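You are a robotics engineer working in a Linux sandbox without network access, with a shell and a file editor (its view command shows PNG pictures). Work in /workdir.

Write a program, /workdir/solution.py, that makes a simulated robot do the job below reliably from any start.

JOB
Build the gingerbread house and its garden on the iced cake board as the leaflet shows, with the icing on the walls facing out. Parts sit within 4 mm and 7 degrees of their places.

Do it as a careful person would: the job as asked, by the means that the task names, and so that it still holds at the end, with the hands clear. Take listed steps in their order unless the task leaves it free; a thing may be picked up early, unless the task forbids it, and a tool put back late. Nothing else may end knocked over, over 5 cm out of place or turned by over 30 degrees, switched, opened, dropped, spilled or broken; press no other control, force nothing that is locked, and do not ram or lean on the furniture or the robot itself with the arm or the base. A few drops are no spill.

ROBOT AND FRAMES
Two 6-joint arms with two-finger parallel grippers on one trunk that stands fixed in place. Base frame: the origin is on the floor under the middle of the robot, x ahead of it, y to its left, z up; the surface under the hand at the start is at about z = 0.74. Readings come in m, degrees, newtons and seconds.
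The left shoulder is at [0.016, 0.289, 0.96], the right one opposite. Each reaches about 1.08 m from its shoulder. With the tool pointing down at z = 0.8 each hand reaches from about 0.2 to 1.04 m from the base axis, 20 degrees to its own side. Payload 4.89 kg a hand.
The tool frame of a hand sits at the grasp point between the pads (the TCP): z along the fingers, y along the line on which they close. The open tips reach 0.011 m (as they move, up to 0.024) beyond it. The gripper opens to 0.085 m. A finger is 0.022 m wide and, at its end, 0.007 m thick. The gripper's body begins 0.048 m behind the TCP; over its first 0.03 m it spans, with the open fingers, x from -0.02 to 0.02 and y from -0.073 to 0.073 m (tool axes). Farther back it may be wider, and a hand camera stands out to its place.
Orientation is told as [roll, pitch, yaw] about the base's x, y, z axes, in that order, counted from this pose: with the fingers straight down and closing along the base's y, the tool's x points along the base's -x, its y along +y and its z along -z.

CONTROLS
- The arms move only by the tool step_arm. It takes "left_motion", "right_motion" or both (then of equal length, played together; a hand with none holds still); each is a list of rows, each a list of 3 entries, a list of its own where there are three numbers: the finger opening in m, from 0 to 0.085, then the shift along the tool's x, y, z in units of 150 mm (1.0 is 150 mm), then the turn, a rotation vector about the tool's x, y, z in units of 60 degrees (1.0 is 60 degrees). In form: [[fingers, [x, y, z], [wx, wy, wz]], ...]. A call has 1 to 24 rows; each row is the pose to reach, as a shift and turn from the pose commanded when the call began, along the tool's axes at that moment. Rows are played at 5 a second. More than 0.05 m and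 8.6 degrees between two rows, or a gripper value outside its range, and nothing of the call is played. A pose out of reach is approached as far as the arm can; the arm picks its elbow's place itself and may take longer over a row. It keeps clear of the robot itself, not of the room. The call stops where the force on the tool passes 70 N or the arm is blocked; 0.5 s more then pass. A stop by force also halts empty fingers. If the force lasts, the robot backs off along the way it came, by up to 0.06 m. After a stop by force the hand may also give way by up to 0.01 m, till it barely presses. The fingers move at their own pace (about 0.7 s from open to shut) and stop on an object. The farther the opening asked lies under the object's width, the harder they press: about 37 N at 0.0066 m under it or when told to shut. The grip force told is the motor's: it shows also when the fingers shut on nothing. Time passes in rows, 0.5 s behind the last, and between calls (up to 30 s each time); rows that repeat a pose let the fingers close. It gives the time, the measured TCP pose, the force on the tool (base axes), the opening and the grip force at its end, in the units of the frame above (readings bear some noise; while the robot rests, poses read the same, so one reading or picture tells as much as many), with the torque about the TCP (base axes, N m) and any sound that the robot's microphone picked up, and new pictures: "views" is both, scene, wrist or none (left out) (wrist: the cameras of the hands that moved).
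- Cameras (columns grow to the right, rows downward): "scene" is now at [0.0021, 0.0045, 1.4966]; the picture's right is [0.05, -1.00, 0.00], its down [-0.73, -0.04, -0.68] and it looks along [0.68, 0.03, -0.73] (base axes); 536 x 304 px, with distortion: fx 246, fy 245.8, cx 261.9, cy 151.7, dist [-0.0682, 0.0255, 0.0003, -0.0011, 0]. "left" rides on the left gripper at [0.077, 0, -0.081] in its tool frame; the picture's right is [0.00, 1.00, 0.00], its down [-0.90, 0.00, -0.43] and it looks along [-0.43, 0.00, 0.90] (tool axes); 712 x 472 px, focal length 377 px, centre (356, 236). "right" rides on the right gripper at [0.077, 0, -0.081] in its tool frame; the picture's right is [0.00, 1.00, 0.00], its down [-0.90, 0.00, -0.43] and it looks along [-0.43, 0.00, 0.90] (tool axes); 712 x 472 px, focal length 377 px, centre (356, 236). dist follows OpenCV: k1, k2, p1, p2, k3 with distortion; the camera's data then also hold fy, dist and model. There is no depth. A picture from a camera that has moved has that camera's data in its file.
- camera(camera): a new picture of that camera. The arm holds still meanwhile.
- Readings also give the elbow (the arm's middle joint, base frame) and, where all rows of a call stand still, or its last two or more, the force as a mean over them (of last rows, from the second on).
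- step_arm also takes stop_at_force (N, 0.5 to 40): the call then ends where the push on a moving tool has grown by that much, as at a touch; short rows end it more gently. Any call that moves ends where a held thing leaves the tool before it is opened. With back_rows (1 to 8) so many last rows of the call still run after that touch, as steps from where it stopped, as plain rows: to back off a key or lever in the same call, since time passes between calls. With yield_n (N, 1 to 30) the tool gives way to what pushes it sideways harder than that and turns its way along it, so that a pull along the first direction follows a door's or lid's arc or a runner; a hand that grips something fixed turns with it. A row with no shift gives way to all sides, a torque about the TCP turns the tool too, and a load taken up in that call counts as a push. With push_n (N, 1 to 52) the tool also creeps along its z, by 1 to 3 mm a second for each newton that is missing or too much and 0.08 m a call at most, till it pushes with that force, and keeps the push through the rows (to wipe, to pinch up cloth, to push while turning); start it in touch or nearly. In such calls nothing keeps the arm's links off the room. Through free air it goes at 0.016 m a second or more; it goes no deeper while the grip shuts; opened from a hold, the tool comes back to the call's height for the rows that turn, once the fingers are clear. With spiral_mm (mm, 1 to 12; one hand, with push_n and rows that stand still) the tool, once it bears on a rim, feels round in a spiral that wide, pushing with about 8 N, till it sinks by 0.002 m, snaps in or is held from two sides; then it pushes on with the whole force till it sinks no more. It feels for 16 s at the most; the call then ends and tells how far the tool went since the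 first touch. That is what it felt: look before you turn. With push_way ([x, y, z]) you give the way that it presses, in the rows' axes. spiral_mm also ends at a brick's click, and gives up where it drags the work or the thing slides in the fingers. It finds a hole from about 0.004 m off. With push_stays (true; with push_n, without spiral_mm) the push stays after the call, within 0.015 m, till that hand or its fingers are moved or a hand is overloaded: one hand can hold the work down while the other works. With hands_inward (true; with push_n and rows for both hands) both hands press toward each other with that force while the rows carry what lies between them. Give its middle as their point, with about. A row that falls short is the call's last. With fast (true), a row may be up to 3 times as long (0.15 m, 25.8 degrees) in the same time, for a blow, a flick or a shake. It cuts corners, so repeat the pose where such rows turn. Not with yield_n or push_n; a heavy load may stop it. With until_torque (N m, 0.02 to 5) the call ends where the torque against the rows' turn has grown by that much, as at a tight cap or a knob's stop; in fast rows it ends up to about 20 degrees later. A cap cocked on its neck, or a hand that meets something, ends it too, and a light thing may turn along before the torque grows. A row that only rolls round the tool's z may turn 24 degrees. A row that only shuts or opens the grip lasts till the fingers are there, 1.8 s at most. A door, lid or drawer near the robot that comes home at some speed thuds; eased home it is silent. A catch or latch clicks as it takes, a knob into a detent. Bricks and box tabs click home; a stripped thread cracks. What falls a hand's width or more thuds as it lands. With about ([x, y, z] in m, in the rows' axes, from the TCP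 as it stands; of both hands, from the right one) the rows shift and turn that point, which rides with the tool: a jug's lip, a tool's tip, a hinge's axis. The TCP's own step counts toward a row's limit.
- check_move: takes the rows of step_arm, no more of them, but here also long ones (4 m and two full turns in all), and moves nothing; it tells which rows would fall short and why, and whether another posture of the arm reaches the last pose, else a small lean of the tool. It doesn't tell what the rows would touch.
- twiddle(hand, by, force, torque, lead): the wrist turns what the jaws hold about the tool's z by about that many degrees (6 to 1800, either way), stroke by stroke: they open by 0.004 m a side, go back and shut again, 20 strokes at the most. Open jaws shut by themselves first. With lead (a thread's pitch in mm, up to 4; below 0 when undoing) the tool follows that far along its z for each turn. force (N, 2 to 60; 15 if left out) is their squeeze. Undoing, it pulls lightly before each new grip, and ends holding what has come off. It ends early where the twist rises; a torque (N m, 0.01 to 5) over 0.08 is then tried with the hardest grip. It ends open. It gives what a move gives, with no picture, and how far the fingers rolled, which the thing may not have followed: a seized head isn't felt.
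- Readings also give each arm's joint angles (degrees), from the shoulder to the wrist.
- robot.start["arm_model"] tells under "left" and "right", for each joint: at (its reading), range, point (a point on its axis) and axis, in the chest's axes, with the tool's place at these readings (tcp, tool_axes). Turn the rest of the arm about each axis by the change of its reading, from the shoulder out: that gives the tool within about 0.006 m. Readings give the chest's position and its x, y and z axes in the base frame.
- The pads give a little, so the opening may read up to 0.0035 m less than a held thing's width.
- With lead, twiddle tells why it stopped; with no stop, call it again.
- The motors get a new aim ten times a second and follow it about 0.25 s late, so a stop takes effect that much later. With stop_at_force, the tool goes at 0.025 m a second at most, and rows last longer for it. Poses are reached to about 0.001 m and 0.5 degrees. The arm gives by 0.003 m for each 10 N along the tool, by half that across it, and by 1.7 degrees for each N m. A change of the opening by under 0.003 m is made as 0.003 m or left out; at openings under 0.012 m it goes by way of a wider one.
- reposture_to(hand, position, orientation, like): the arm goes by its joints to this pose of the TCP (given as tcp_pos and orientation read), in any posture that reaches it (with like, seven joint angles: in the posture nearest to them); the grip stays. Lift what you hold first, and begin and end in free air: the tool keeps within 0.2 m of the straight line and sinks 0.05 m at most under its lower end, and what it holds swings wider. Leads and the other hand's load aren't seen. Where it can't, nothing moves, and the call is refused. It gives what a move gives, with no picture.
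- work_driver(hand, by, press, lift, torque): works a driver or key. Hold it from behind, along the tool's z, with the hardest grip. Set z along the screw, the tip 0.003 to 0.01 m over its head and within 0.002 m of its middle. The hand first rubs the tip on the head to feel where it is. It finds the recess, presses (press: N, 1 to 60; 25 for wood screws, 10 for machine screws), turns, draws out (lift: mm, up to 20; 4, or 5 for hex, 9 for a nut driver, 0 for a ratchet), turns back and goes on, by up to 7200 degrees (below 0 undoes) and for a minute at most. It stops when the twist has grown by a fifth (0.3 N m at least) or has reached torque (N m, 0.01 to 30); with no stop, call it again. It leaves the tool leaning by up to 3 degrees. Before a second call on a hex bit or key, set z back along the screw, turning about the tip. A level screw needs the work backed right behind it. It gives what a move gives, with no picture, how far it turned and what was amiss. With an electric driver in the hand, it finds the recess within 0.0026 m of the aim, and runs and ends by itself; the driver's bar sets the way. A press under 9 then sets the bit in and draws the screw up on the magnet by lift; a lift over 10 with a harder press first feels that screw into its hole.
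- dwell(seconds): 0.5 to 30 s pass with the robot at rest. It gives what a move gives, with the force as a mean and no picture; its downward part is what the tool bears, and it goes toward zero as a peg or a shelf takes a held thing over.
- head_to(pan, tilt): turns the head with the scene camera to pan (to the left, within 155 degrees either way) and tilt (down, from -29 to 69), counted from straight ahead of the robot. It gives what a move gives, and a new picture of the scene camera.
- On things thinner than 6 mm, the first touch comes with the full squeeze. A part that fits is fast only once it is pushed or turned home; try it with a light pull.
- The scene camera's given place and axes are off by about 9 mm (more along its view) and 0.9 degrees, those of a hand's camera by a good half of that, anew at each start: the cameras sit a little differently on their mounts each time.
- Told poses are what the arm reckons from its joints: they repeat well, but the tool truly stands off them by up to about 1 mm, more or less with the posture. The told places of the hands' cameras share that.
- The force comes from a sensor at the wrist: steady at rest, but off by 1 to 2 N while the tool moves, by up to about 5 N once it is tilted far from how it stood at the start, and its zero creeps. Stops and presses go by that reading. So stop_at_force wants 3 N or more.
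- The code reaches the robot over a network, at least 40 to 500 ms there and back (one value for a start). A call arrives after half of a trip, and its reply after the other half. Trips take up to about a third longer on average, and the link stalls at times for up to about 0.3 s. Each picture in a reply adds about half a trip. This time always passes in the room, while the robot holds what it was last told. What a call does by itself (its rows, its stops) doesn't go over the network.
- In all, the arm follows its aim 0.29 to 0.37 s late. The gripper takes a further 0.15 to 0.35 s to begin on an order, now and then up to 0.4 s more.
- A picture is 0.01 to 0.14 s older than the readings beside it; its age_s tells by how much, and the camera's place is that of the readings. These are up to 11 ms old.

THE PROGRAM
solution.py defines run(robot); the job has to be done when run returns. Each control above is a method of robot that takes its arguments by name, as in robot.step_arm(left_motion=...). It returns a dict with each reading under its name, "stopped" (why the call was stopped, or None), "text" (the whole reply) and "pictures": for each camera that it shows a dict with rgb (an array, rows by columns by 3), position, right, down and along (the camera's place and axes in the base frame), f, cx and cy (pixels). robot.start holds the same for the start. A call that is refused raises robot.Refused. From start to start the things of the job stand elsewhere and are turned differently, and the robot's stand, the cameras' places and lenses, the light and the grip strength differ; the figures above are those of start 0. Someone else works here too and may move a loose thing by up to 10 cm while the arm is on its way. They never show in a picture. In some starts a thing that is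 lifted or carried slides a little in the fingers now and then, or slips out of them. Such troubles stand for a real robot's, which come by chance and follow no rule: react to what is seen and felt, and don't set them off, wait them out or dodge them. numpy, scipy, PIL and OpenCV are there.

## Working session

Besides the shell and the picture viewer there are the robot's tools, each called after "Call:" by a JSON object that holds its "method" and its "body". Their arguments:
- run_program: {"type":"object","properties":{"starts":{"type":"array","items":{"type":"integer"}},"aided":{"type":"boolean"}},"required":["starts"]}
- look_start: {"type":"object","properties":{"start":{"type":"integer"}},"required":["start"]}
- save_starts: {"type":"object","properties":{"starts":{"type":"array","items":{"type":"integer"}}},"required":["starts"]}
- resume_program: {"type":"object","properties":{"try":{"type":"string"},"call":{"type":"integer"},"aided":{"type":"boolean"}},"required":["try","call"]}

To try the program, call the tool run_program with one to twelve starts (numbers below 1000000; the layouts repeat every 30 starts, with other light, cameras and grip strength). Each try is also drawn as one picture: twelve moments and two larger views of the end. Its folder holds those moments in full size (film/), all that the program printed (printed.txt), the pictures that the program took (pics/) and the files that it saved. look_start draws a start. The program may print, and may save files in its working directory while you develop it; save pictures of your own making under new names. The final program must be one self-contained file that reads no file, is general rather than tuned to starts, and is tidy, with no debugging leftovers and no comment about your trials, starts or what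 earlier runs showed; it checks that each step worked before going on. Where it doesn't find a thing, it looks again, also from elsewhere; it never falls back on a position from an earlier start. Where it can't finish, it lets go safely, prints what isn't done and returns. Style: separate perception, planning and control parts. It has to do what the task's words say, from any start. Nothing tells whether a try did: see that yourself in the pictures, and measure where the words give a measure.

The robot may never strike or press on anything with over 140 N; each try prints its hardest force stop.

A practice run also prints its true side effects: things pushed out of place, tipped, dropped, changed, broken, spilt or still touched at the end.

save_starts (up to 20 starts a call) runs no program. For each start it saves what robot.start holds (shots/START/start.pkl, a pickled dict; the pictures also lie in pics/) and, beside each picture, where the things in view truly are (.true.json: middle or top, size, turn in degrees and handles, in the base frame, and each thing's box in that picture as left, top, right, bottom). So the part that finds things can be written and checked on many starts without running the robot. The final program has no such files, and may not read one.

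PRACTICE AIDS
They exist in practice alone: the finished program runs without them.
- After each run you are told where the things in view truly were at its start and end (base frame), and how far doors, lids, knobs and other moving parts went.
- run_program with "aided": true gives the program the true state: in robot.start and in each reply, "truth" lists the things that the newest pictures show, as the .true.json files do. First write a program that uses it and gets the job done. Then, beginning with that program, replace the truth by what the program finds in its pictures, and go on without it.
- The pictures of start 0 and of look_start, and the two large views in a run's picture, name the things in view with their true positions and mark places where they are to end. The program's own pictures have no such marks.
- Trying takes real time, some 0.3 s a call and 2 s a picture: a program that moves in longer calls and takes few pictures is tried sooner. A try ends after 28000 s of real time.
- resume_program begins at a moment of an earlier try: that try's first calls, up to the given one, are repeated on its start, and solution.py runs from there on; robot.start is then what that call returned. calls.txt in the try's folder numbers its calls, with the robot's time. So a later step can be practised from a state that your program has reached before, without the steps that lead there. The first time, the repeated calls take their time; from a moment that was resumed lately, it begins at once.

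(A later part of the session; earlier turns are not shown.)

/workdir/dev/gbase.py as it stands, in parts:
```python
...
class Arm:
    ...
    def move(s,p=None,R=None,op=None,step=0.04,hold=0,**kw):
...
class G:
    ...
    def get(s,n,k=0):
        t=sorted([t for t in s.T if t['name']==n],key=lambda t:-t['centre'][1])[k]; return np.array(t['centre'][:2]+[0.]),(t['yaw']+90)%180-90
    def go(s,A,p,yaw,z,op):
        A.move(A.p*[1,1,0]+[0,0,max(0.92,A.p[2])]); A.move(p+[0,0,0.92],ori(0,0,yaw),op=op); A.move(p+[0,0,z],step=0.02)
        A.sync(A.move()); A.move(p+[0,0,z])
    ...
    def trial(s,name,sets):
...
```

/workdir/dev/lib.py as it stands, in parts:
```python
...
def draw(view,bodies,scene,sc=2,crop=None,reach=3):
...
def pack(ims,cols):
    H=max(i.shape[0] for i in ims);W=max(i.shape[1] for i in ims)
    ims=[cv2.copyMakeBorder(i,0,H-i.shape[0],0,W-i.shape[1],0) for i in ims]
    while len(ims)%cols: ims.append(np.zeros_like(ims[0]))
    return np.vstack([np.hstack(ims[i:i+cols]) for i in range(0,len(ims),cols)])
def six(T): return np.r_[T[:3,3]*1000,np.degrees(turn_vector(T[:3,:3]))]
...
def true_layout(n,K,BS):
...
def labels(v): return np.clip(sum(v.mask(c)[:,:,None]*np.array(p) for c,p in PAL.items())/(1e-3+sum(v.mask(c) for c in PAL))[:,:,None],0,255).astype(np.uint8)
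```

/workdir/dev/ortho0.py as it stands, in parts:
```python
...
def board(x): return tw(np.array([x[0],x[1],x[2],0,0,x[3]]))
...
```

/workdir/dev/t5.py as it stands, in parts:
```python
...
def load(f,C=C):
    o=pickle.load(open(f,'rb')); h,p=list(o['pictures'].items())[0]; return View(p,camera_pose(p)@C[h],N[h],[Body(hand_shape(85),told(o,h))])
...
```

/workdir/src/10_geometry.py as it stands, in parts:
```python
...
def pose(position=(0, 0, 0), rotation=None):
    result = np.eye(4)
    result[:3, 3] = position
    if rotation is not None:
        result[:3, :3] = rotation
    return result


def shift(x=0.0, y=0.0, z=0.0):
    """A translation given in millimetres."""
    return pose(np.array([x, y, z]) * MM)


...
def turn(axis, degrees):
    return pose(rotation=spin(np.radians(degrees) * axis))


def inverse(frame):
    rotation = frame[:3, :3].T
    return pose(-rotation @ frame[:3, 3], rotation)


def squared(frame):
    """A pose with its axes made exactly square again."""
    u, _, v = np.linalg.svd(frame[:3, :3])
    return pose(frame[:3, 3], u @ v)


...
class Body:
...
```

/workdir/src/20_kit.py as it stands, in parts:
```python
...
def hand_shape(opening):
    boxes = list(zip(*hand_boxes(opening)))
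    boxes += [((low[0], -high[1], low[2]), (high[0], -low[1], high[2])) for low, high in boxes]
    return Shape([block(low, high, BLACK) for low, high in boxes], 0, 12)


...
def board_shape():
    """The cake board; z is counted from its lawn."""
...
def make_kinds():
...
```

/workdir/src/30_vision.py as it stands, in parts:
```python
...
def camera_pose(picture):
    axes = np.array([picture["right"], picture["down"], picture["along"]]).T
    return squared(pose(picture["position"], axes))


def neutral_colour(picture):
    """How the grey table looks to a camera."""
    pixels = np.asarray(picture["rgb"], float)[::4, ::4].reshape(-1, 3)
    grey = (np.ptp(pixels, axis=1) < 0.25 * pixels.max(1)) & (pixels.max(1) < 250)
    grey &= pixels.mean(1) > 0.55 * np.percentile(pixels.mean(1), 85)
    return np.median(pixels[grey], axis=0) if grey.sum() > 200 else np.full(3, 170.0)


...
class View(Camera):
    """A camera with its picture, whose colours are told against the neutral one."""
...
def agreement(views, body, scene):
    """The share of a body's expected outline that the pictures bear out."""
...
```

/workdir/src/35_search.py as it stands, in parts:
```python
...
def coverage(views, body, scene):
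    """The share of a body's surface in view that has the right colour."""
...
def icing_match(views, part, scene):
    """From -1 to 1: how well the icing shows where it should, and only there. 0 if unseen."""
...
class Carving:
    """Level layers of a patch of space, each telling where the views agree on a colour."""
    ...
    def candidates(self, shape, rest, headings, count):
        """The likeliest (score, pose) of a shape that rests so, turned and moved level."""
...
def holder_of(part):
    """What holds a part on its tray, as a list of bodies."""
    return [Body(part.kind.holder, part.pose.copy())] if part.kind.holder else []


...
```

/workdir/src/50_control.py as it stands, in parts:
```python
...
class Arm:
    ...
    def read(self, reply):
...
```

Call:
{"method": "run_program", "body": {"starts": [0], "aided": true}}

```text
start 0: the program ran to its end; ended at 351 s after 220 calls; force stops 0; side effects: house roof broken; house chimney broken; picture: runs/011_start0/film.png
truly, at the start (base frame, m): iced cake board middle [0.659, 0.027, 0.752], turned -173.0 degrees; side wall middle [0.634, 0.385, 0.781], turned -93.0 degrees; side wall middle [0.684, 0.382, 0.781], turned -93.0 degrees; door gable middle [0.743, 0.379, 0.799], turned -93.0 degrees; window gable middle [0.803, 0.376, 0.799], turned -93.0 degrees; roof panel middle [0.561, 0.389, 0.761], turned -93.0 degrees; roof panel middle [0.59, -0.28, 0.761], turned -90.0 degrees; chocolate ridge bar middle [0.652, 0.259, 0.763], turned -93.0 degrees; gumdrop middle [0.695, -0.33, 0.777], turned -90.0 degrees; gumdrop middle [0.695, -0.18, 0.777], turned -90.0 degrees; gumdrop middle [0.695, -0.28, 0.777], turned -90.0 degrees; wafer chimney middle [0.695, -0.23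, 0.785], turned -90.0 degrees; swirl lollipop middle [0.696, -0.38, 0.794], turned -90.0 degrees; low tree half middle [0.76, -0.195, 0.78], turned -90.0 degrees; tall tree half middle [0.81, -0.195, 0.789], turned -90.0 degrees; low tree half middle [0.76, -0.28, 0.78], turned -90.0 degrees
truly, at the end (base frame, m): iced cake board middle [0.659, 0.027, 0.752], turned -173.0 degrees; side wall middle [0.634, 0.385, 0.781], turned -93.0 degrees; side wall middle [0.684, 0.382, 0.781], turned -93.0 degrees; door gable middle [0.743, 0.379, 0.799], turned -93.0 degrees; window gable middle [0.803, 0.376, 0.799], turned -93.0 degrees; roof panel middle [0.561, 0.389, 0.761], turned -93.0 degrees; roof panel middle [0.59, -0.28, 0.761], turned -90.0 degrees; chocolate ridge bar middle [0.652, 0.259, 0.763], turned -93.0 degrees; gumdrop middle [0.695, -0.33, 0.777], turned -90.0 degrees; gumdrop middle [0.695, -0.18, 0.777], turned -90.0 degrees; gumdrop middle [0.695, -0.279, 0.777], turned -90.0 degrees; wafer chimney middle [-8.205, 12.247, -59.977], turned -90.0 degrees; swirl lollipop middle [0.696, -0.38, 0.794], turned -90.0 degrees; low tree half middle [0.76, -0.195, 0.78], turned -90.0 degrees; tall tree half middle [0.81, -0.195, 0.789], turned -90.0 degrees; low tree half middle [0.76, -0.28, 0.78], turned -90.0 degrees
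0.1S 15.2/0.0 15.2/0.1
ridge 30 12.9 16.0/14.5 15.6/13.6 15.6/13.8      yellow 31 14.5 14.0/0.1 14.0/0.1 14.0/0.0
ridge 19.5 15.7 16.0/2.0 16.0/0.1 16.0/0.4      green 20.5 16.6 16.8/1.2 16.8/1.0 16.8/0.9
ridge 19.5 15.2 16.0/2.5 16.0/3.3 16.0/0.5      green 20.5 16.3 16.8/2.0 16.8/1.2 16.8/0.1
ridge 19.5 14.7 16.0/4.3 16.0/3.9 16.0/3.2      green 20.5 16.0 16.8/2.3 16.8/0.6 16.8/2.2
ridge 19.5 14.2 16.0/7.2 16.0/9.8 16.0/8.1      green 20.5 15.7 16.4/3.3 16.8/1.5 16.8/2.1
ridge 19.5 13.7 16.0/6.9 16.0/7.3 16.0/7.1      green 20.5 15.4 16.4/3.6 16.4/3.3 16.4/3.3
ridge 19.5 13.2 16.0/10.7 16.0/11.0 16.0/10.5      green 20.5 15.1 16.4/3.9 16.4/3.1 16.4/3.7
ridge 19.5 12.7 16.0/13.9 16.0/13.9 16.0/14.3      green 20.5 14.8 22.4/1.4S 15.6/4.1 15.6/3.7
ridge 19.5 12.2 15.6/17.5 15.6/17.7 15.6/17.8      green 20.5 14.5 15.6/3.8 15.6/3.8 15.6/4.5
ridge 19.5 11.7 15.6/17.5 15.6/18.4 15.6/18.1      green 20.5 14.2 22.7/0.1S 14.8/0.6 14.8/2.0
ridge 19.5 11.2 15.6/23.3 15.6/23.5 15.6/23.5      green 20.5 13.9 14.8/1.1 14.4/2.6 14.8/0.9
knob 25.5 21.4 21.6/1.3 22.0/0.8      chim 24.5 20.6 20.8/0.3 20.8/0.6
knob 31 21.4 22.0/0.6 22.0/0.3      chim 30 20.6 20.8/0.1 20.8/0.0
knob 36 21.4 22.0/0.0 22.0/0.0      chim 35 20.6 20.8/0.1 20.8/0.1
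knob 25.5 21.0 21.6/2.0 21.6/1.5      chim 24.5 20.25 20.8/2.1 20.8/0.4
knob 31 21.0 21.6/3.0 21.6/1.0      chim 30 20.25 20.8/0.0 20.8/0.0
knob 36 21.0 21.6/2.6 21.6/1.3      chim 35 20.25 20.8/0.2 20.8/2.5
knob 25.5 20.6 21.6/2.7 21.6/2.9      chim 24.5 19.9 20.8/0.5 20.8/3.0
knob 31 20.6 21.6/2.9 21.6/3.0      chim 30 19.9 20.8/1.1 20.8/2.8
knob 36 20.6 21.2/2.3S 21.6/3.3      chim 35 19.9 20.8/1.4 20.8/2.6
knob 25.5 20.2 21.2/4.0 21.2/4.1      chim 24.5 19.55 20.8/3.2 20.8/3.3
knob 31 20.2 21.6/3.8 21.2/3.5      chim 30 19.55 20.8/3.1 20.8/3.4
knob 36 20.2 21.6/3.9 21.2/3.8      chim 35 19.55 20.8/3.9 20.8/3.3
knob 25.5 19.8 20.8/13.7 21.2/4.9      chim 24.5 19.2 20.8/3.7 20.8/3.2
knob 31 19.8 21.2/3.9 25.2/0.1      chim 30 19.2 20.8/3.2 20.8/3.3
knob 36 19.8 20.4/3.0 20.8/1.2      chim 35 19.2 20.8/4.2 20.8/3.9
knob 25.5 19.4 20.0/1.6crash 19.6/0.3S      chim 24.5 18.85 17.2/0.2Scrash 19.2/0.1
knob 31 19.4 19.2/32.3 20.0/0.8      chim 30 18.85 19.2/0.1 19.2/0.0
knob 36 19.4 20.0/2.3 20.0/0.8      chim 35 18.85 19.2/0.0 19.2/0.0
knob 25.5 19.0 20.0/2.5 19.6/2.6      chim 24.5 18.5 18.5/0.0 18.5/0.2
knob 31 19.0 20.0/1.0 20.0/3.0      chim 30 18.5 18.5/0.0 18.5/0.0
knob 36 19.0 19.6/3.2 20.0/1.5      chim 35 18.5 18.5/0.1 18.5/0.1
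```

```bash
cd /workdir; head -9 runs/011_start0/printed.txt
```

```text
ridge 30 15.7 16.0/1.6 16.0/0.1 16.0/0.2      yellow 31 16.6 16.8/0.6 16.8/0.9 16.8/0.3
ridge 30 15.3 16.0/3.1 16.0/0.2 16.0/2.6      yellow 31 16.3 16.8/1.2 16.8/1.0 16.8/0.2
ridge 30 14.9 16.0/3.4 16.0/3.6 16.0/4.2      yellow 31 16.0 16.8/2.6 16.8/1.1 16.8/1.8
ridge 30 14.5 16.0/4.2 16.0/4.2 16.0/3.8      yellow 31 15.7 16.4/3.5 16.8/0.7 16.8/2.3
ridge 30 14.1 16.0/6.5 16.0/10.0 16.0/9.7      yellow 31 15.4 16.4/2.4 16.4/3.3 16.4/3.5
ridge 30 13.7 16.0/7.7 16.0/7.2 16.0/7.4      yellow 31 15.1 16.4/3.3 16.4/3.8 16.4/3.7
ridge 30 13.3 16.0/10.4 16.0/10.5 16.0/10.1      yellow 31 14.8 15.2/0.1S 15.2/0.0 15.2/0.1
ridge 30 12.9 16.0/14.5 15.6/13.6 15.6/13.8      yellow 31 14.5 14.0/0.1 14.0/0.1 14.0/0.0
ridge 19.5 15.7 16.0/2.0 16.0/0.1 16.0/0.4      green 20.5 16.6 16.8/1.2 16.8/1.0 16.8/0.9
```

View /workdir/v/a.png

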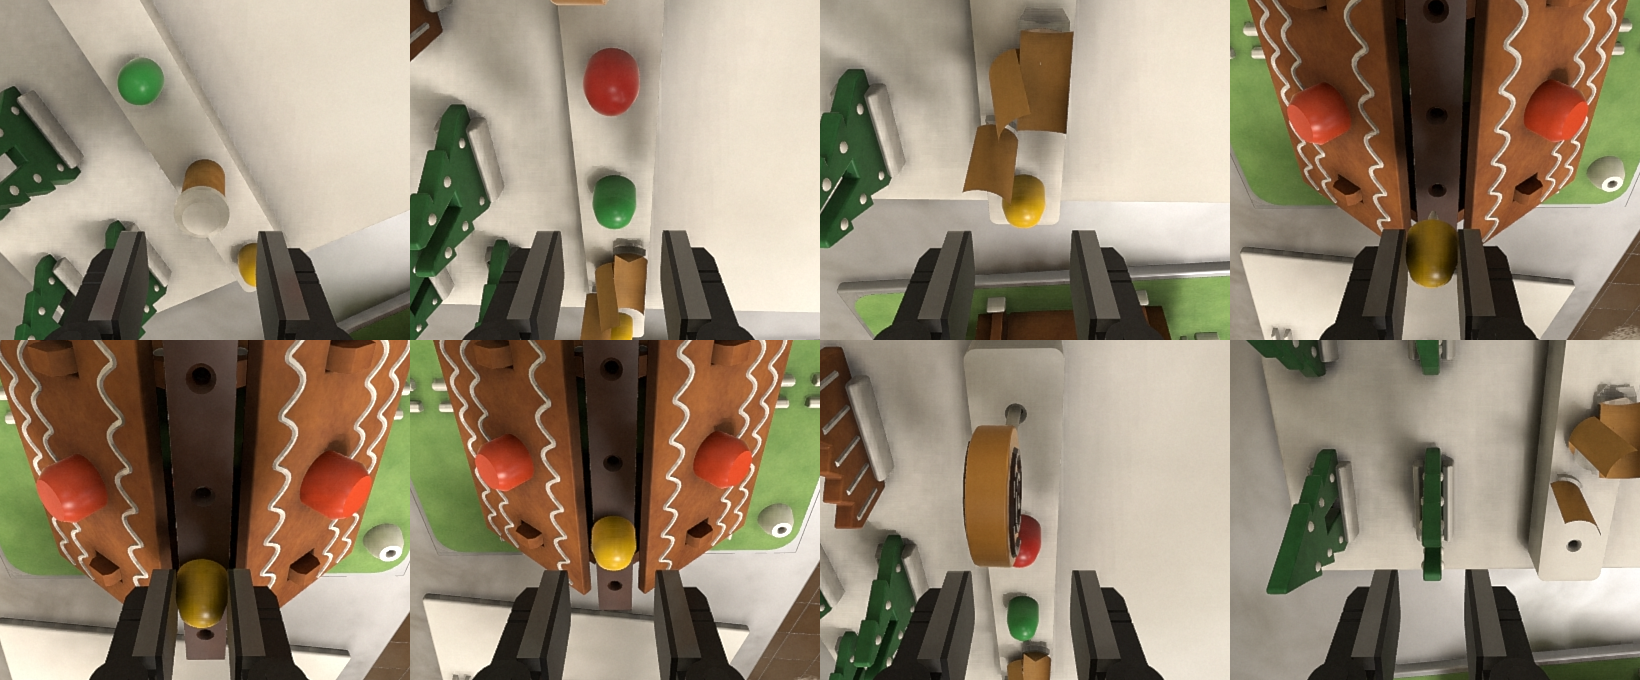

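```bash
cd /workdir; cp dev/gbase.py solution.py; cat >> solution.py <<'E'
def run(robot):
    g=G(robot); c,cy=g.get('wafer chimney'); u=np.array([np.cos(np.radians(cy)),np.sin(np.radians(cy)),0]); u*=-np.sign(u[1]); yaw=np.degrees(np.arctan2(u[1],u[0]))+90
    g.go(g.L,g.get('roof panel')[0]+[0,.0008,0],0,0.782,0.036); g.go(g.R,c+u*.1508,yaw,0.833,0.046)
    g.trial(('knob','lolli'),[(34,20.7,44,31.9-.3*k,3) for k in range(5)])
    g.go(g.R,c-u*.0508,yaw,0.7995,0.031)
    g.trial(('knob','yellow'),[(28,20.7,23,15.7,5),(34,20.4,29,15.7,5),(28,20.4,23,15.4,5)])
    g.go(g.L,*g.get('side wall'),0.817,0.021); g.go(g.R,c+u*.0008,yaw,0.817,0.035)
    g.trial(('wall','chim'),[(21,6.3,35,19.8,5),(14,6.3,27,19.8,5),(17,6.1,31,19.5,5)])
    for A in (g.L,g.R): A.move(A.p+[0,0,.08])
E
```

```text
(no output)
```

Call:
{"method": "run_program", "body": {"starts": [3,32,37], "aided": true}}

```text
start 3: the program ran to its end; ended at 154 s after 120 calls; force stops 0; side effects: none; picture: runs/012_start3/film.png
truly, at the start (base frame, m): iced cake board middle [0.687, -0.085, 0.752], turned 90.0 degrees; side wall middle [0.623, 0.286, 0.781], turned -93.0 degrees; side wall middle [0.673, 0.284, 0.781], turned -93.0 degrees; door gable middle [0.733, 0.281, 0.799], turned -93.0 degrees; window gable middle [0.793, 0.278, 0.799], turned -93.0 degrees; roof panel middle [0.55, 0.29, 0.761], turned -93.0 degrees; roof panel middle [0.596, -0.435, 0.761], turned -176.0 degrees; chocolate ridge bar middle [0.567, 0.158, 0.763], turned -62.0 degrees; gumdrop middle [0.695, -0.43, 0.777], turned -90.0 degrees; gumdrop middle [0.695, -0.28, 0.777], turned -90.0 degrees; gumdrop middle [0.695, -0.38, 0.777], turned -90.0 degrees; wafer chimney middle [0.695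, -0.33, 0.785], turned -90.0 degrees; swirl lollipop middle [0.696, -0.48, 0.794], turned -90.0 degrees; low tree half middle [0.76, -0.295, 0.78], turned -90.0 degrees; tall tree half middle [0.81, -0.295, 0.789], turned -90.0 degrees; low tree half middle [0.76, -0.38, 0.78], turned -90.0 degrees
truly, at the end (base frame, m): iced cake board middle [0.687, -0.085, 0.752], turned 90.0 degrees; side wall middle [0.623, 0.286, 0.781], turned -93.0 degrees; side wall middle [0.673, 0.284, 0.781], turned -93.0 degrees; door gable middle [0.733, 0.281, 0.799], turned -93.0 degrees; window gable middle [0.793, 0.278, 0.799], turned -93.0 degrees; roof panel middle [0.549, 0.291, 0.761], turned -93.0 degrees; roof panel middle [0.596, -0.435, 0.761], turned -176.0 degrees; chocolate ridge bar middle [0.567, 0.158, 0.763], turned -62.0 degrees; gumdrop middle [0.695, -0.43, 0.777], turned -90.0 degrees; gumdrop middle [0.695, -0.279, 0.777], turned -90.0 degrees; gumdrop middle [0.695, -0.38, 0.777], turned -90.0 degrees; wafer chimney middle [0.695, -0.33, 0.785], turned -90.0 degrees; swirl lollipop middle [0.696, -0.481, 0.794], turned -89.0 degrees; low tree half middle [0.76, -0.295, 0.78], turned -90.0 degrees; tall tree half middle [0.81, -0.295, 0.789], turned -90.0 degrees; low tree half middle [0.76, -0.38, 0.78], turned -90.0 degrees
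knob 34 20.7 21.6/3.0 21.6/1.1 21.6/2.8      lolli 44 31.9 32.4/0.0 32.4/0.1 32.4/0.0
knob 34 20.7 21.6/3.4 21.6/1.8 21.6/2.8      lolli 44 31.6 31.6/0.6 31.6/0.6 31.6/0.4
knob 34 20.7 21.6/1.8 21.6/2.7 21.6/1.5      lolli 44 31.3 31.6/0.3 32.0/0.4 32.0/0.7
knob 34 20.7 21.6/2.9 21.6/1.5 21.6/2.6      lolli 44 31.0 31.6/1.4 31.6/0.9 31.6/0.0
knob 34 20.7 21.6/3.7 21.6/1.6 21.6/2.6      lolli 44 30.7 31.2/1.8 31.6/1.3 31.2/2.2
knob 28 20.7 21.6/1.4 21.6/3.3 21.2/3.4 21.6/2.0 21.6/2.8      yellow 23 15.7 16.8/2.1 16.4/2.3 16.8/1.2 16.4/3.1 16.4/3.8
knob 34 20.4 21.6/4.1 21.2/4.4 21.2/3.9 21.2/4.4 21.2/4.1      yellow 29 15.7 16.8/1.3 16.4/3.2 16.4/3.6 16.8/1.8 16.4/3.0
knob 28 20.4 21.2/4.2 21.2/3.9 21.2/3.8 21.2/4.0 21.2/4.5      yellow 23 15.4 16.4/3.9 16.4/3.7 16.4/3.7 16.4/4.2 16.4/3.8
wall 21 6.3 6.8/2.6 6.8/4.3 7.2/0.0 6.8/2.0 6.8/4.3      chim 35 19.8 20.8/1.3 20.8/2.9 20.8/1.1 20.8/2.9 20.8/1.2
wall 14 6.3 7.2/0.0 6.8/2.5 6.8/3.7 7.2/0.2 6.8/1.8      chim 27 19.8 20.8/2.8 20.8/1.1 20.8/2.3 20.8/1.4 20.8/2.7
wall 17 6.1 6.8/3.8 7.2/0.1 6.8/2.0 6.8/4.1 7.2/0.1      chim 31 19.5 20.8/3.0 20.8/4.1 20.8/3.9 20.8/4.4 20.8/3.6

start 32: the program ran to its end; ended at 198 s after 120 calls; force stops 0; side effects: none; picture: runs/012_start32/film.png
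truly, at the start (base frame, m): iced cake board middle [0.503, 0.032, 0.752], turned -89.0 degrees; side wall middle [0.481, 0.373, 0.781], turned -87.0 degrees; side wall middle [0.531, 0.376, 0.781], turned -87.0 degrees; door gable middle [0.591, 0.38, 0.799], turned -87.0 degrees; window gable middle [0.651, 0.383, 0.799], turned -87.0 degrees; roof panel middle [0.409, 0.369, 0.761], turned -87.0 degrees; roof panel middle [0.472, -0.349, 0.761], turned -87.0 degrees; chocolate ridge bar middle [0.586, 0.262, 0.763], turned -62.0 degrees; gumdrop middle [0.545, -0.33, 0.777], turned -90.0 degrees; gumdrop middle [0.545, -0.18, 0.777], turned -90.0 degrees; gumdrop middle [0.545, -0.28, 0.777], turned -90.0 degrees; wafer chimney middle [0.545, -0.23, 0.785], turned -90.0 degrees; swirl lollipop middle [0.546, -0.38, 0.794], turned -90.0 degrees; low tree half middle [0.61, -0.195, 0.78], turned -90.0 degrees; tall tree half middle [0.66, -0.195, 0.789], turned -90.0 degrees; low tree half middle [0.61, -0.28, 0.78], turned -90.0 degrees
truly, at the end (base frame, m): iced cake board middle [0.503, 0.032, 0.752], turned -89.0 degrees; side wall middle [0.481, 0.373, 0.781], turned -87.0 degrees; side wall middle [0.532, 0.376, 0.781], turned -87.0 degrees; door gable middle [0.591, 0.38, 0.799], turned -87.0 degrees; window gable middle [0.651, 0.383, 0.799], turned -87.0 degrees; roof panel middle [0.408, 0.37, 0.761], turned -86.0 degrees; roof panel middle [0.472, -0.349, 0.761], turned -87.0 degrees; chocolate ridge bar middle [0.586, 0.262, 0.763], turned -62.0 degrees; gumdrop middle [0.545, -0.33, 0.777], turned -90.0 degrees; gumdrop middle [0.545, -0.18, 0.777], turned -90.0 degrees; gumdrop middle [0.545, -0.28, 0.777], turned -90.0 degrees; wafer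 chimney middle [0.545, -0.231, 0.785], turned -90.0 degrees; swirl lollipop middle [0.546, -0.38, 0.794], turned -90.0 degrees; low tree half middle [0.61, -0.195, 0.78], turned -90.0 degrees; tall tree half middle [0.66, -0.195, 0.789], turned -90.0 degrees; low tree half middle [0.61, -0.28, 0.78], turned -90.0 degrees
knob 34 20.7 21.5/3.0 21.5/1.4 21.5/2.7      lolli 44 31.9 32.0/0.0 32.0/0.0 32.0/0.0
knob 34 20.7 21.5/1.2 21.5/2.8 21.5/1.7      lolli 44 31.6 31.6/1.1 31.6/0.8 31.6/0.6
knob 34 20.7 21.5/2.5 21.5/1.5 21.5/3.1      lolli 44 31.3 31.6/0.1 31.6/0.0 31.6/0.0
knob 34 20.7 21.5/1.6 21.5/2.7 21.5/1.3      lolli 44 31.0 31.2/1.4 31.6/1.0 31.6/0.9
knob 34 20.7 21.5/3.1 21.5/1.2 21.5/2.8      lolli 44 30.7 31.2/1.9 31.6/1.2 31.2/2.5
knob 28 20.7 21.5/1.5 21.5/2.9 21.5/1.4 21.5/2.5 21.5/0.9      yellow 23 15.7 16.8/2.3 16.4/2.7 16.8/1.6 16.4/3.0 16.4/3.6
knob 34 20.4 21.5/2.7 21.1/3.7 21.1/3.8 21.1/4.6 21.1/4.2      yellow 29 15.7 16.8/1.4 16.4/2.2 16.4/3.3 16.8/1.6 16.4/2.4
knob 28 20.4 21.1/4.3 21.1/3.7 21.1/4.0 21.1/3.9 21.1/3.8      yellow 23 15.4 16.4/3.2 16.4/4.0 16.4/3.7 16.4/3.9 16.4/4.3
wall 21 6.3 6.6/2.7 6.6/4.6 7.0/0.0 6.6/2.2 6.6/4.2      chim 35 19.8 20.7/2.1 20.7/3.2 20.7/1.1 20.7/2.9 20.7/1.0
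wall 14 6.3 7.0/0.1 6.6/2.2 6.6/3.7 7.0/0.1 6.6/1.7      chim 27 19.8 20.7/2.7 20.7/1.5 20.7/3.1 20.7/1.5 20.7/2.5
wall 17 6.1 6.6/3.8 6.6/4.6 6.6/0.1 6.6/2.7 6.6/4.4      chim 31 19.5 20.7/3.7 20.7/3.8 20.7/4.0 20.7/3.8 20.7/4.1

start 37: the program ran to its end; ended at 155 s after 120 calls; force stops 0; side effects: none; picture: runs/012_start37/film.png
truly, at the start (base frame, m): iced cake board middle [0.553, 0.082, 0.752], turned -88.0 degrees; side wall middle [0.521, 0.426, 0.781], turned -88.0 degrees; side wall middle [0.571, 0.427, 0.781], turned -88.0 degrees; door gable middle [0.631, 0.429, 0.799], turned -88.0 degrees; window gable middle [0.691, 0.431, 0.799], turned -88.0 degrees; roof panel middle [0.448, 0.424, 0.761], turned -88.0 degrees; roof panel middle [0.492, -0.331, 0.761], turned -147.0 degrees; chocolate ridge bar middle [0.598, 0.305, 0.763], turned -123.0 degrees; gumdrop middle [0.595, -0.28, 0.777], turned -90.0 degrees; gumdrop middle [0.595, -0.13, 0.777], turned -90.0 degrees; gumdrop middle [0.595, -0.23, 0.777], turned -90.0 degrees; wafer chimney middle [0.595, -0.18, 0.785], turned -90.0 degrees; swirl lollipop middle [0.596, -0.33, 0.794], turned -90.0 degrees; low tree half middle [0.66, -0.145, 0.78], turned -90.0 degrees; tall tree half middle [0.71, -0.145, 0.789], turned -90.0 degrees; low tree half middle [0.66, -0.23, 0.78], turned -90.0 degrees
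truly, at the end (base frame, m): iced cake board middle [0.553, 0.082, 0.752], turned -88.0 degrees; side wall middle [0.521, 0.426, 0.781], turned -88.0 degrees; side wall middle [0.571, 0.427, 0.781], turned -88.0 degrees; door gable middle [0.631, 0.429, 0.799], turned -88.0 degrees; window gable middle [0.691, 0.431, 0.799], turned -88.0 degrees; roof panel middle [0.447, 0.424, 0.761], turned -88.0 degrees; roof panel middle [0.492, -0.331, 0.761], turned -147.0 degrees; chocolate ridge bar middle [0.598, 0.305, 0.763], turned -123.0 degrees; gumdrop middle [0.595, -0.279, 0.777], turned -90.0 degrees; gumdrop middle [0.595, -0.129, 0.777], turned -88.0 degrees; gumdrop middle [0.595, -0.229, 0.777], turned -90.0 degrees; wafer chimney middle [0.595, -0.18, 0.785], turned -90.0 degrees; swirl lollipop middle [0.597, -0.33, 0.794], turned -90.0 degrees; low tree half middle [0.66, -0.144, 0.78], turned -90.0 degrees; tall tree half middle [0.71, -0.144, 0.789], turned -90.0 degrees; low tree half middle [0.66, -0.229, 0.78], turned -90.0 degrees
knob 34 20.7 21.5/2.2 21.5/2.9 21.5/1.5      lolli 44 31.9 31.9/0.0 31.9/0.1 32.5/0.1
knob 34 20.7 21.5/3.0 21.5/4.1 21.5/1.0      lolli 44 31.6 31.6/1.1 31.6/0.6 31.6/0.4
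knob 34 20.7 21.5/2.8 21.5/3.7 21.5/1.6      lolli 44 31.3 31.6/0.7 31.6/0.1 31.6/0.1
knob 34 20.7 21.5/2.9 21.5/3.5 21.5/1.6      lolli 44 31.0 31.3/1.9 31.6/0.0 31.6/0.4
knob 34 20.7 21.5/3.0 21.5/3.3 21.5/1.2      lolli 44 30.7 31.3/1.8 31.6/1.3 31.3/1.9
knob 28 20.7 21.5/2.7 21.5/3.0 21.5/1.8 21.5/2.9 21.5/3.8      yellow 23 15.7 16.8/1.8 16.5/3.5 16.8/1.1 16.5/2.6 16.8/1.1
knob 34 20.4 21.5/4.0 21.5/3.1 21.5/3.9 21.5/3.6 21.5/4.2      yellow 29 15.7 16.8/2.5 16.5/3.3 16.8/1.3 16.5/3.2 16.5/3.4
knob 28 20.4 21.5/3.7 21.2/3.5 21.5/4.0 21.2/3.5 21.5/4.2      yellow 23 15.4 16.5/4.0 16.5/3.0 16.5/3.7 16.5/3.3 16.5/3.9
wall 21 6.3 6.7/1.9 6.7/4.1 7.2/0.1 6.7/1.3 6.7/3.2      chim 35 19.8 20.9/1.6 20.9/2.9 20.9/1.2 20.9/2.5 20.9/3.2
wall 14 6.3 7.2/0.1 6.7/0.6 6.7/2.5 6.7/4.3 6.7/0.0      chim 27 19.8 20.9/0.8 20.9/2.4 20.9/0.6 20.9/2.8 20.9/3.2
wall 17 6.1 6.7/2.4 6.7/4.0 6.7/5.3 6.7/0.0 6.7/2.5      chim 31 19.5 20.9/3.1 20.9/4.3 20.9/3.9 20.9/3.7 20.9/3.8
```

```bash
cd /workdir; export OMP_NUM_THREADS=1 OPENBLAS_NUM_THREADS=1; cat runs/010_start0/pics/014_right.json; ls runs/010_start0/pics | grep png | head -42 | tr '\n' ' '; cat >> dev/lib.py <<'E'
NOM=squared(pose([.077,0,-.081],np.array([[0,1,0],[-.9026,0,-.4305],[-.4305,0,.9026]]).T))
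def loadpic(f):
    d=json.load(open(f[:-3]+'json')); d['rgb']=cv2.imread(f)[:,:,::-1].copy(); return d
E
cat > /tmp/b.py <<'E'
exec(open('/workdir/dev/lib.py').read())
fs=sorted(glob.glob('/workdir/runs/010_start0/pics/*left.png')); P=[loadpic(f) for f in fs[:17]]
nt=neutral_colour(P[0]); C=shift(.4,6,-9.6)@turn(Z,.1)
V=[View(p,camera_pose(p)@C,nt,[Body(hand_shape(85),camera_pose(p)@inverse(NOM))]) for p in P]
K=make_kinds(); board,parts=true_layout(0,K,board_shape()); scene=[board]+parts+[h for p in parts for h in holder_of(p)]
vs=V[5:9]
for p in parts[:7]: print(p.kind.name,agreement(vs,p,scene),coverage(vs,p,scene),icing_match(vs,p,scene),'alone',agreement(vs,p,[p]+holder_of(p)),coverage(vs,p,[p]+holder_of(p)))
cv2.imwrite('/workdir/v/a.png',pack([draw(v,parts,scene,1) for v in vs]+[labels(v) for v in vs],2))
c=Carving(vs,board.pose[:3,3]+(0,.33,0),.26)
for n in ('window gable','side wall'):
    for s,f in c.candidates(K[n].shape,pose(Z*.75),range(0,180,6),10): print(n,s,six(f))
E
python /tmp/b.py
```

```text
{"position": [0.5137, 0.0935, 1.0014], "right": [0.4233, 0.9059, 0.0016], "down": [0.7671, -0.3594, 0.5315], "along": [0.482, -0.2237, -0.8472], "f": 376.8, "cx": 356.0, "cy": 236.0, "age_s": 0.03}000_left.png 000_right.png 000_scene.png 002_left.png 004_left.png 005_left.png 007_left.png 008_left.png 010_left.png 011_left.png 013_left.png 014_right.png 016_right.png 017_right.png 019_right.png 020_right.png 022_right.png 023_right.png 025_right.png 026_left.png 028_left.png 029_left.png 031_left.png 032_right.png 034_right.png 035_right.png 037_right.png 040_left.png 041_left.png 042_left.png 044_left.png 047_right.png 048_right.png 049_right.png 051_right.png 055_left.png 068_left.png 069_right.png 075_left.png 076_right.png 078_left.png 079_right.png side wall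 0.9367945810808619 0.7958066960884019 1.0 alone 0.8888872879460453 0.7958066960884019
side wall 0.9121554695920374 0.7601563307524806 1.0 alone 0.8463713922969076 0.7760468481957997
door gable 0.5641483702216928 0.8238724673755152 1.0 alone 0.4181944211923355 0.826774273867643
window gable 0.6043036940837891 0.9634123532443907 0.999999995 alone 0.49417391200842026 0.9637026026430607
roof panel 0.9573594146659022 0.9772473496035408 0.0 alone 0.9573594146659022 0.9772473496035408
roof panel 0.0 0.0 0.0 alone 0.0 0.0
ridge bar 0.8718872953297605 0.9329785980268392 0.0 alone 0.8718872953297605 0.9329785980268392
window gable 0.6277285 [651.5 612.  750.    0.    0.    0. ]
window gable 0.6206181 [611.5 612.  750.    0.    0.    0. ]
window gable 0.61698604 [631.5 612.  750.    0.    0.    0. ]
window gable 0.596066 [669. 612. 750.   0.   0.   0.]
window gable 0.56855404 [686.5 612.  750.    0.    0.    0. ]
window gable 0.5681683 [591.5 612.  750.    0.    0.    0. ]
window gable 0.51778966 [806.5 377.  750.    0.    0.   90. ]
window gable 0.4814423 [706.5 612.  750.    0.    0.    0. ]
window gable 0.46435532 [571.5 612.  750.    0.    0.    0. ]
window gable 0.4494648 [784. 362. 750.   0.   0.  42.]
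side wall 0.5848499 [529.  389.5 750.    0.    0.   84. ]
side wall 0.5632468 [689. 612. 750.   0.   0.   0.]
side wall 0.54119784 [671.5 612.  750.    0.    0.    0. ]
side wall 0.53315187 [651.5 612.  750.    0.    0.    0. ]
side wall 0.5321089 [706.5 612.  750.    0.    0.    0. ]
side wall 0.5290395 [626.5 612.  750.    0.    0.    0. ]
side wall 0.5271525 [609. 612. 750.   0.   0.   0.]
side wall 0.52678835 [529. 372. 750.   0.   0.  90.]
side wall 0.50977 [639. 387. 750.   0.   0.  90.]
side wall 0.50915366 [529. 407. 750.   0.   0.  90.]
```

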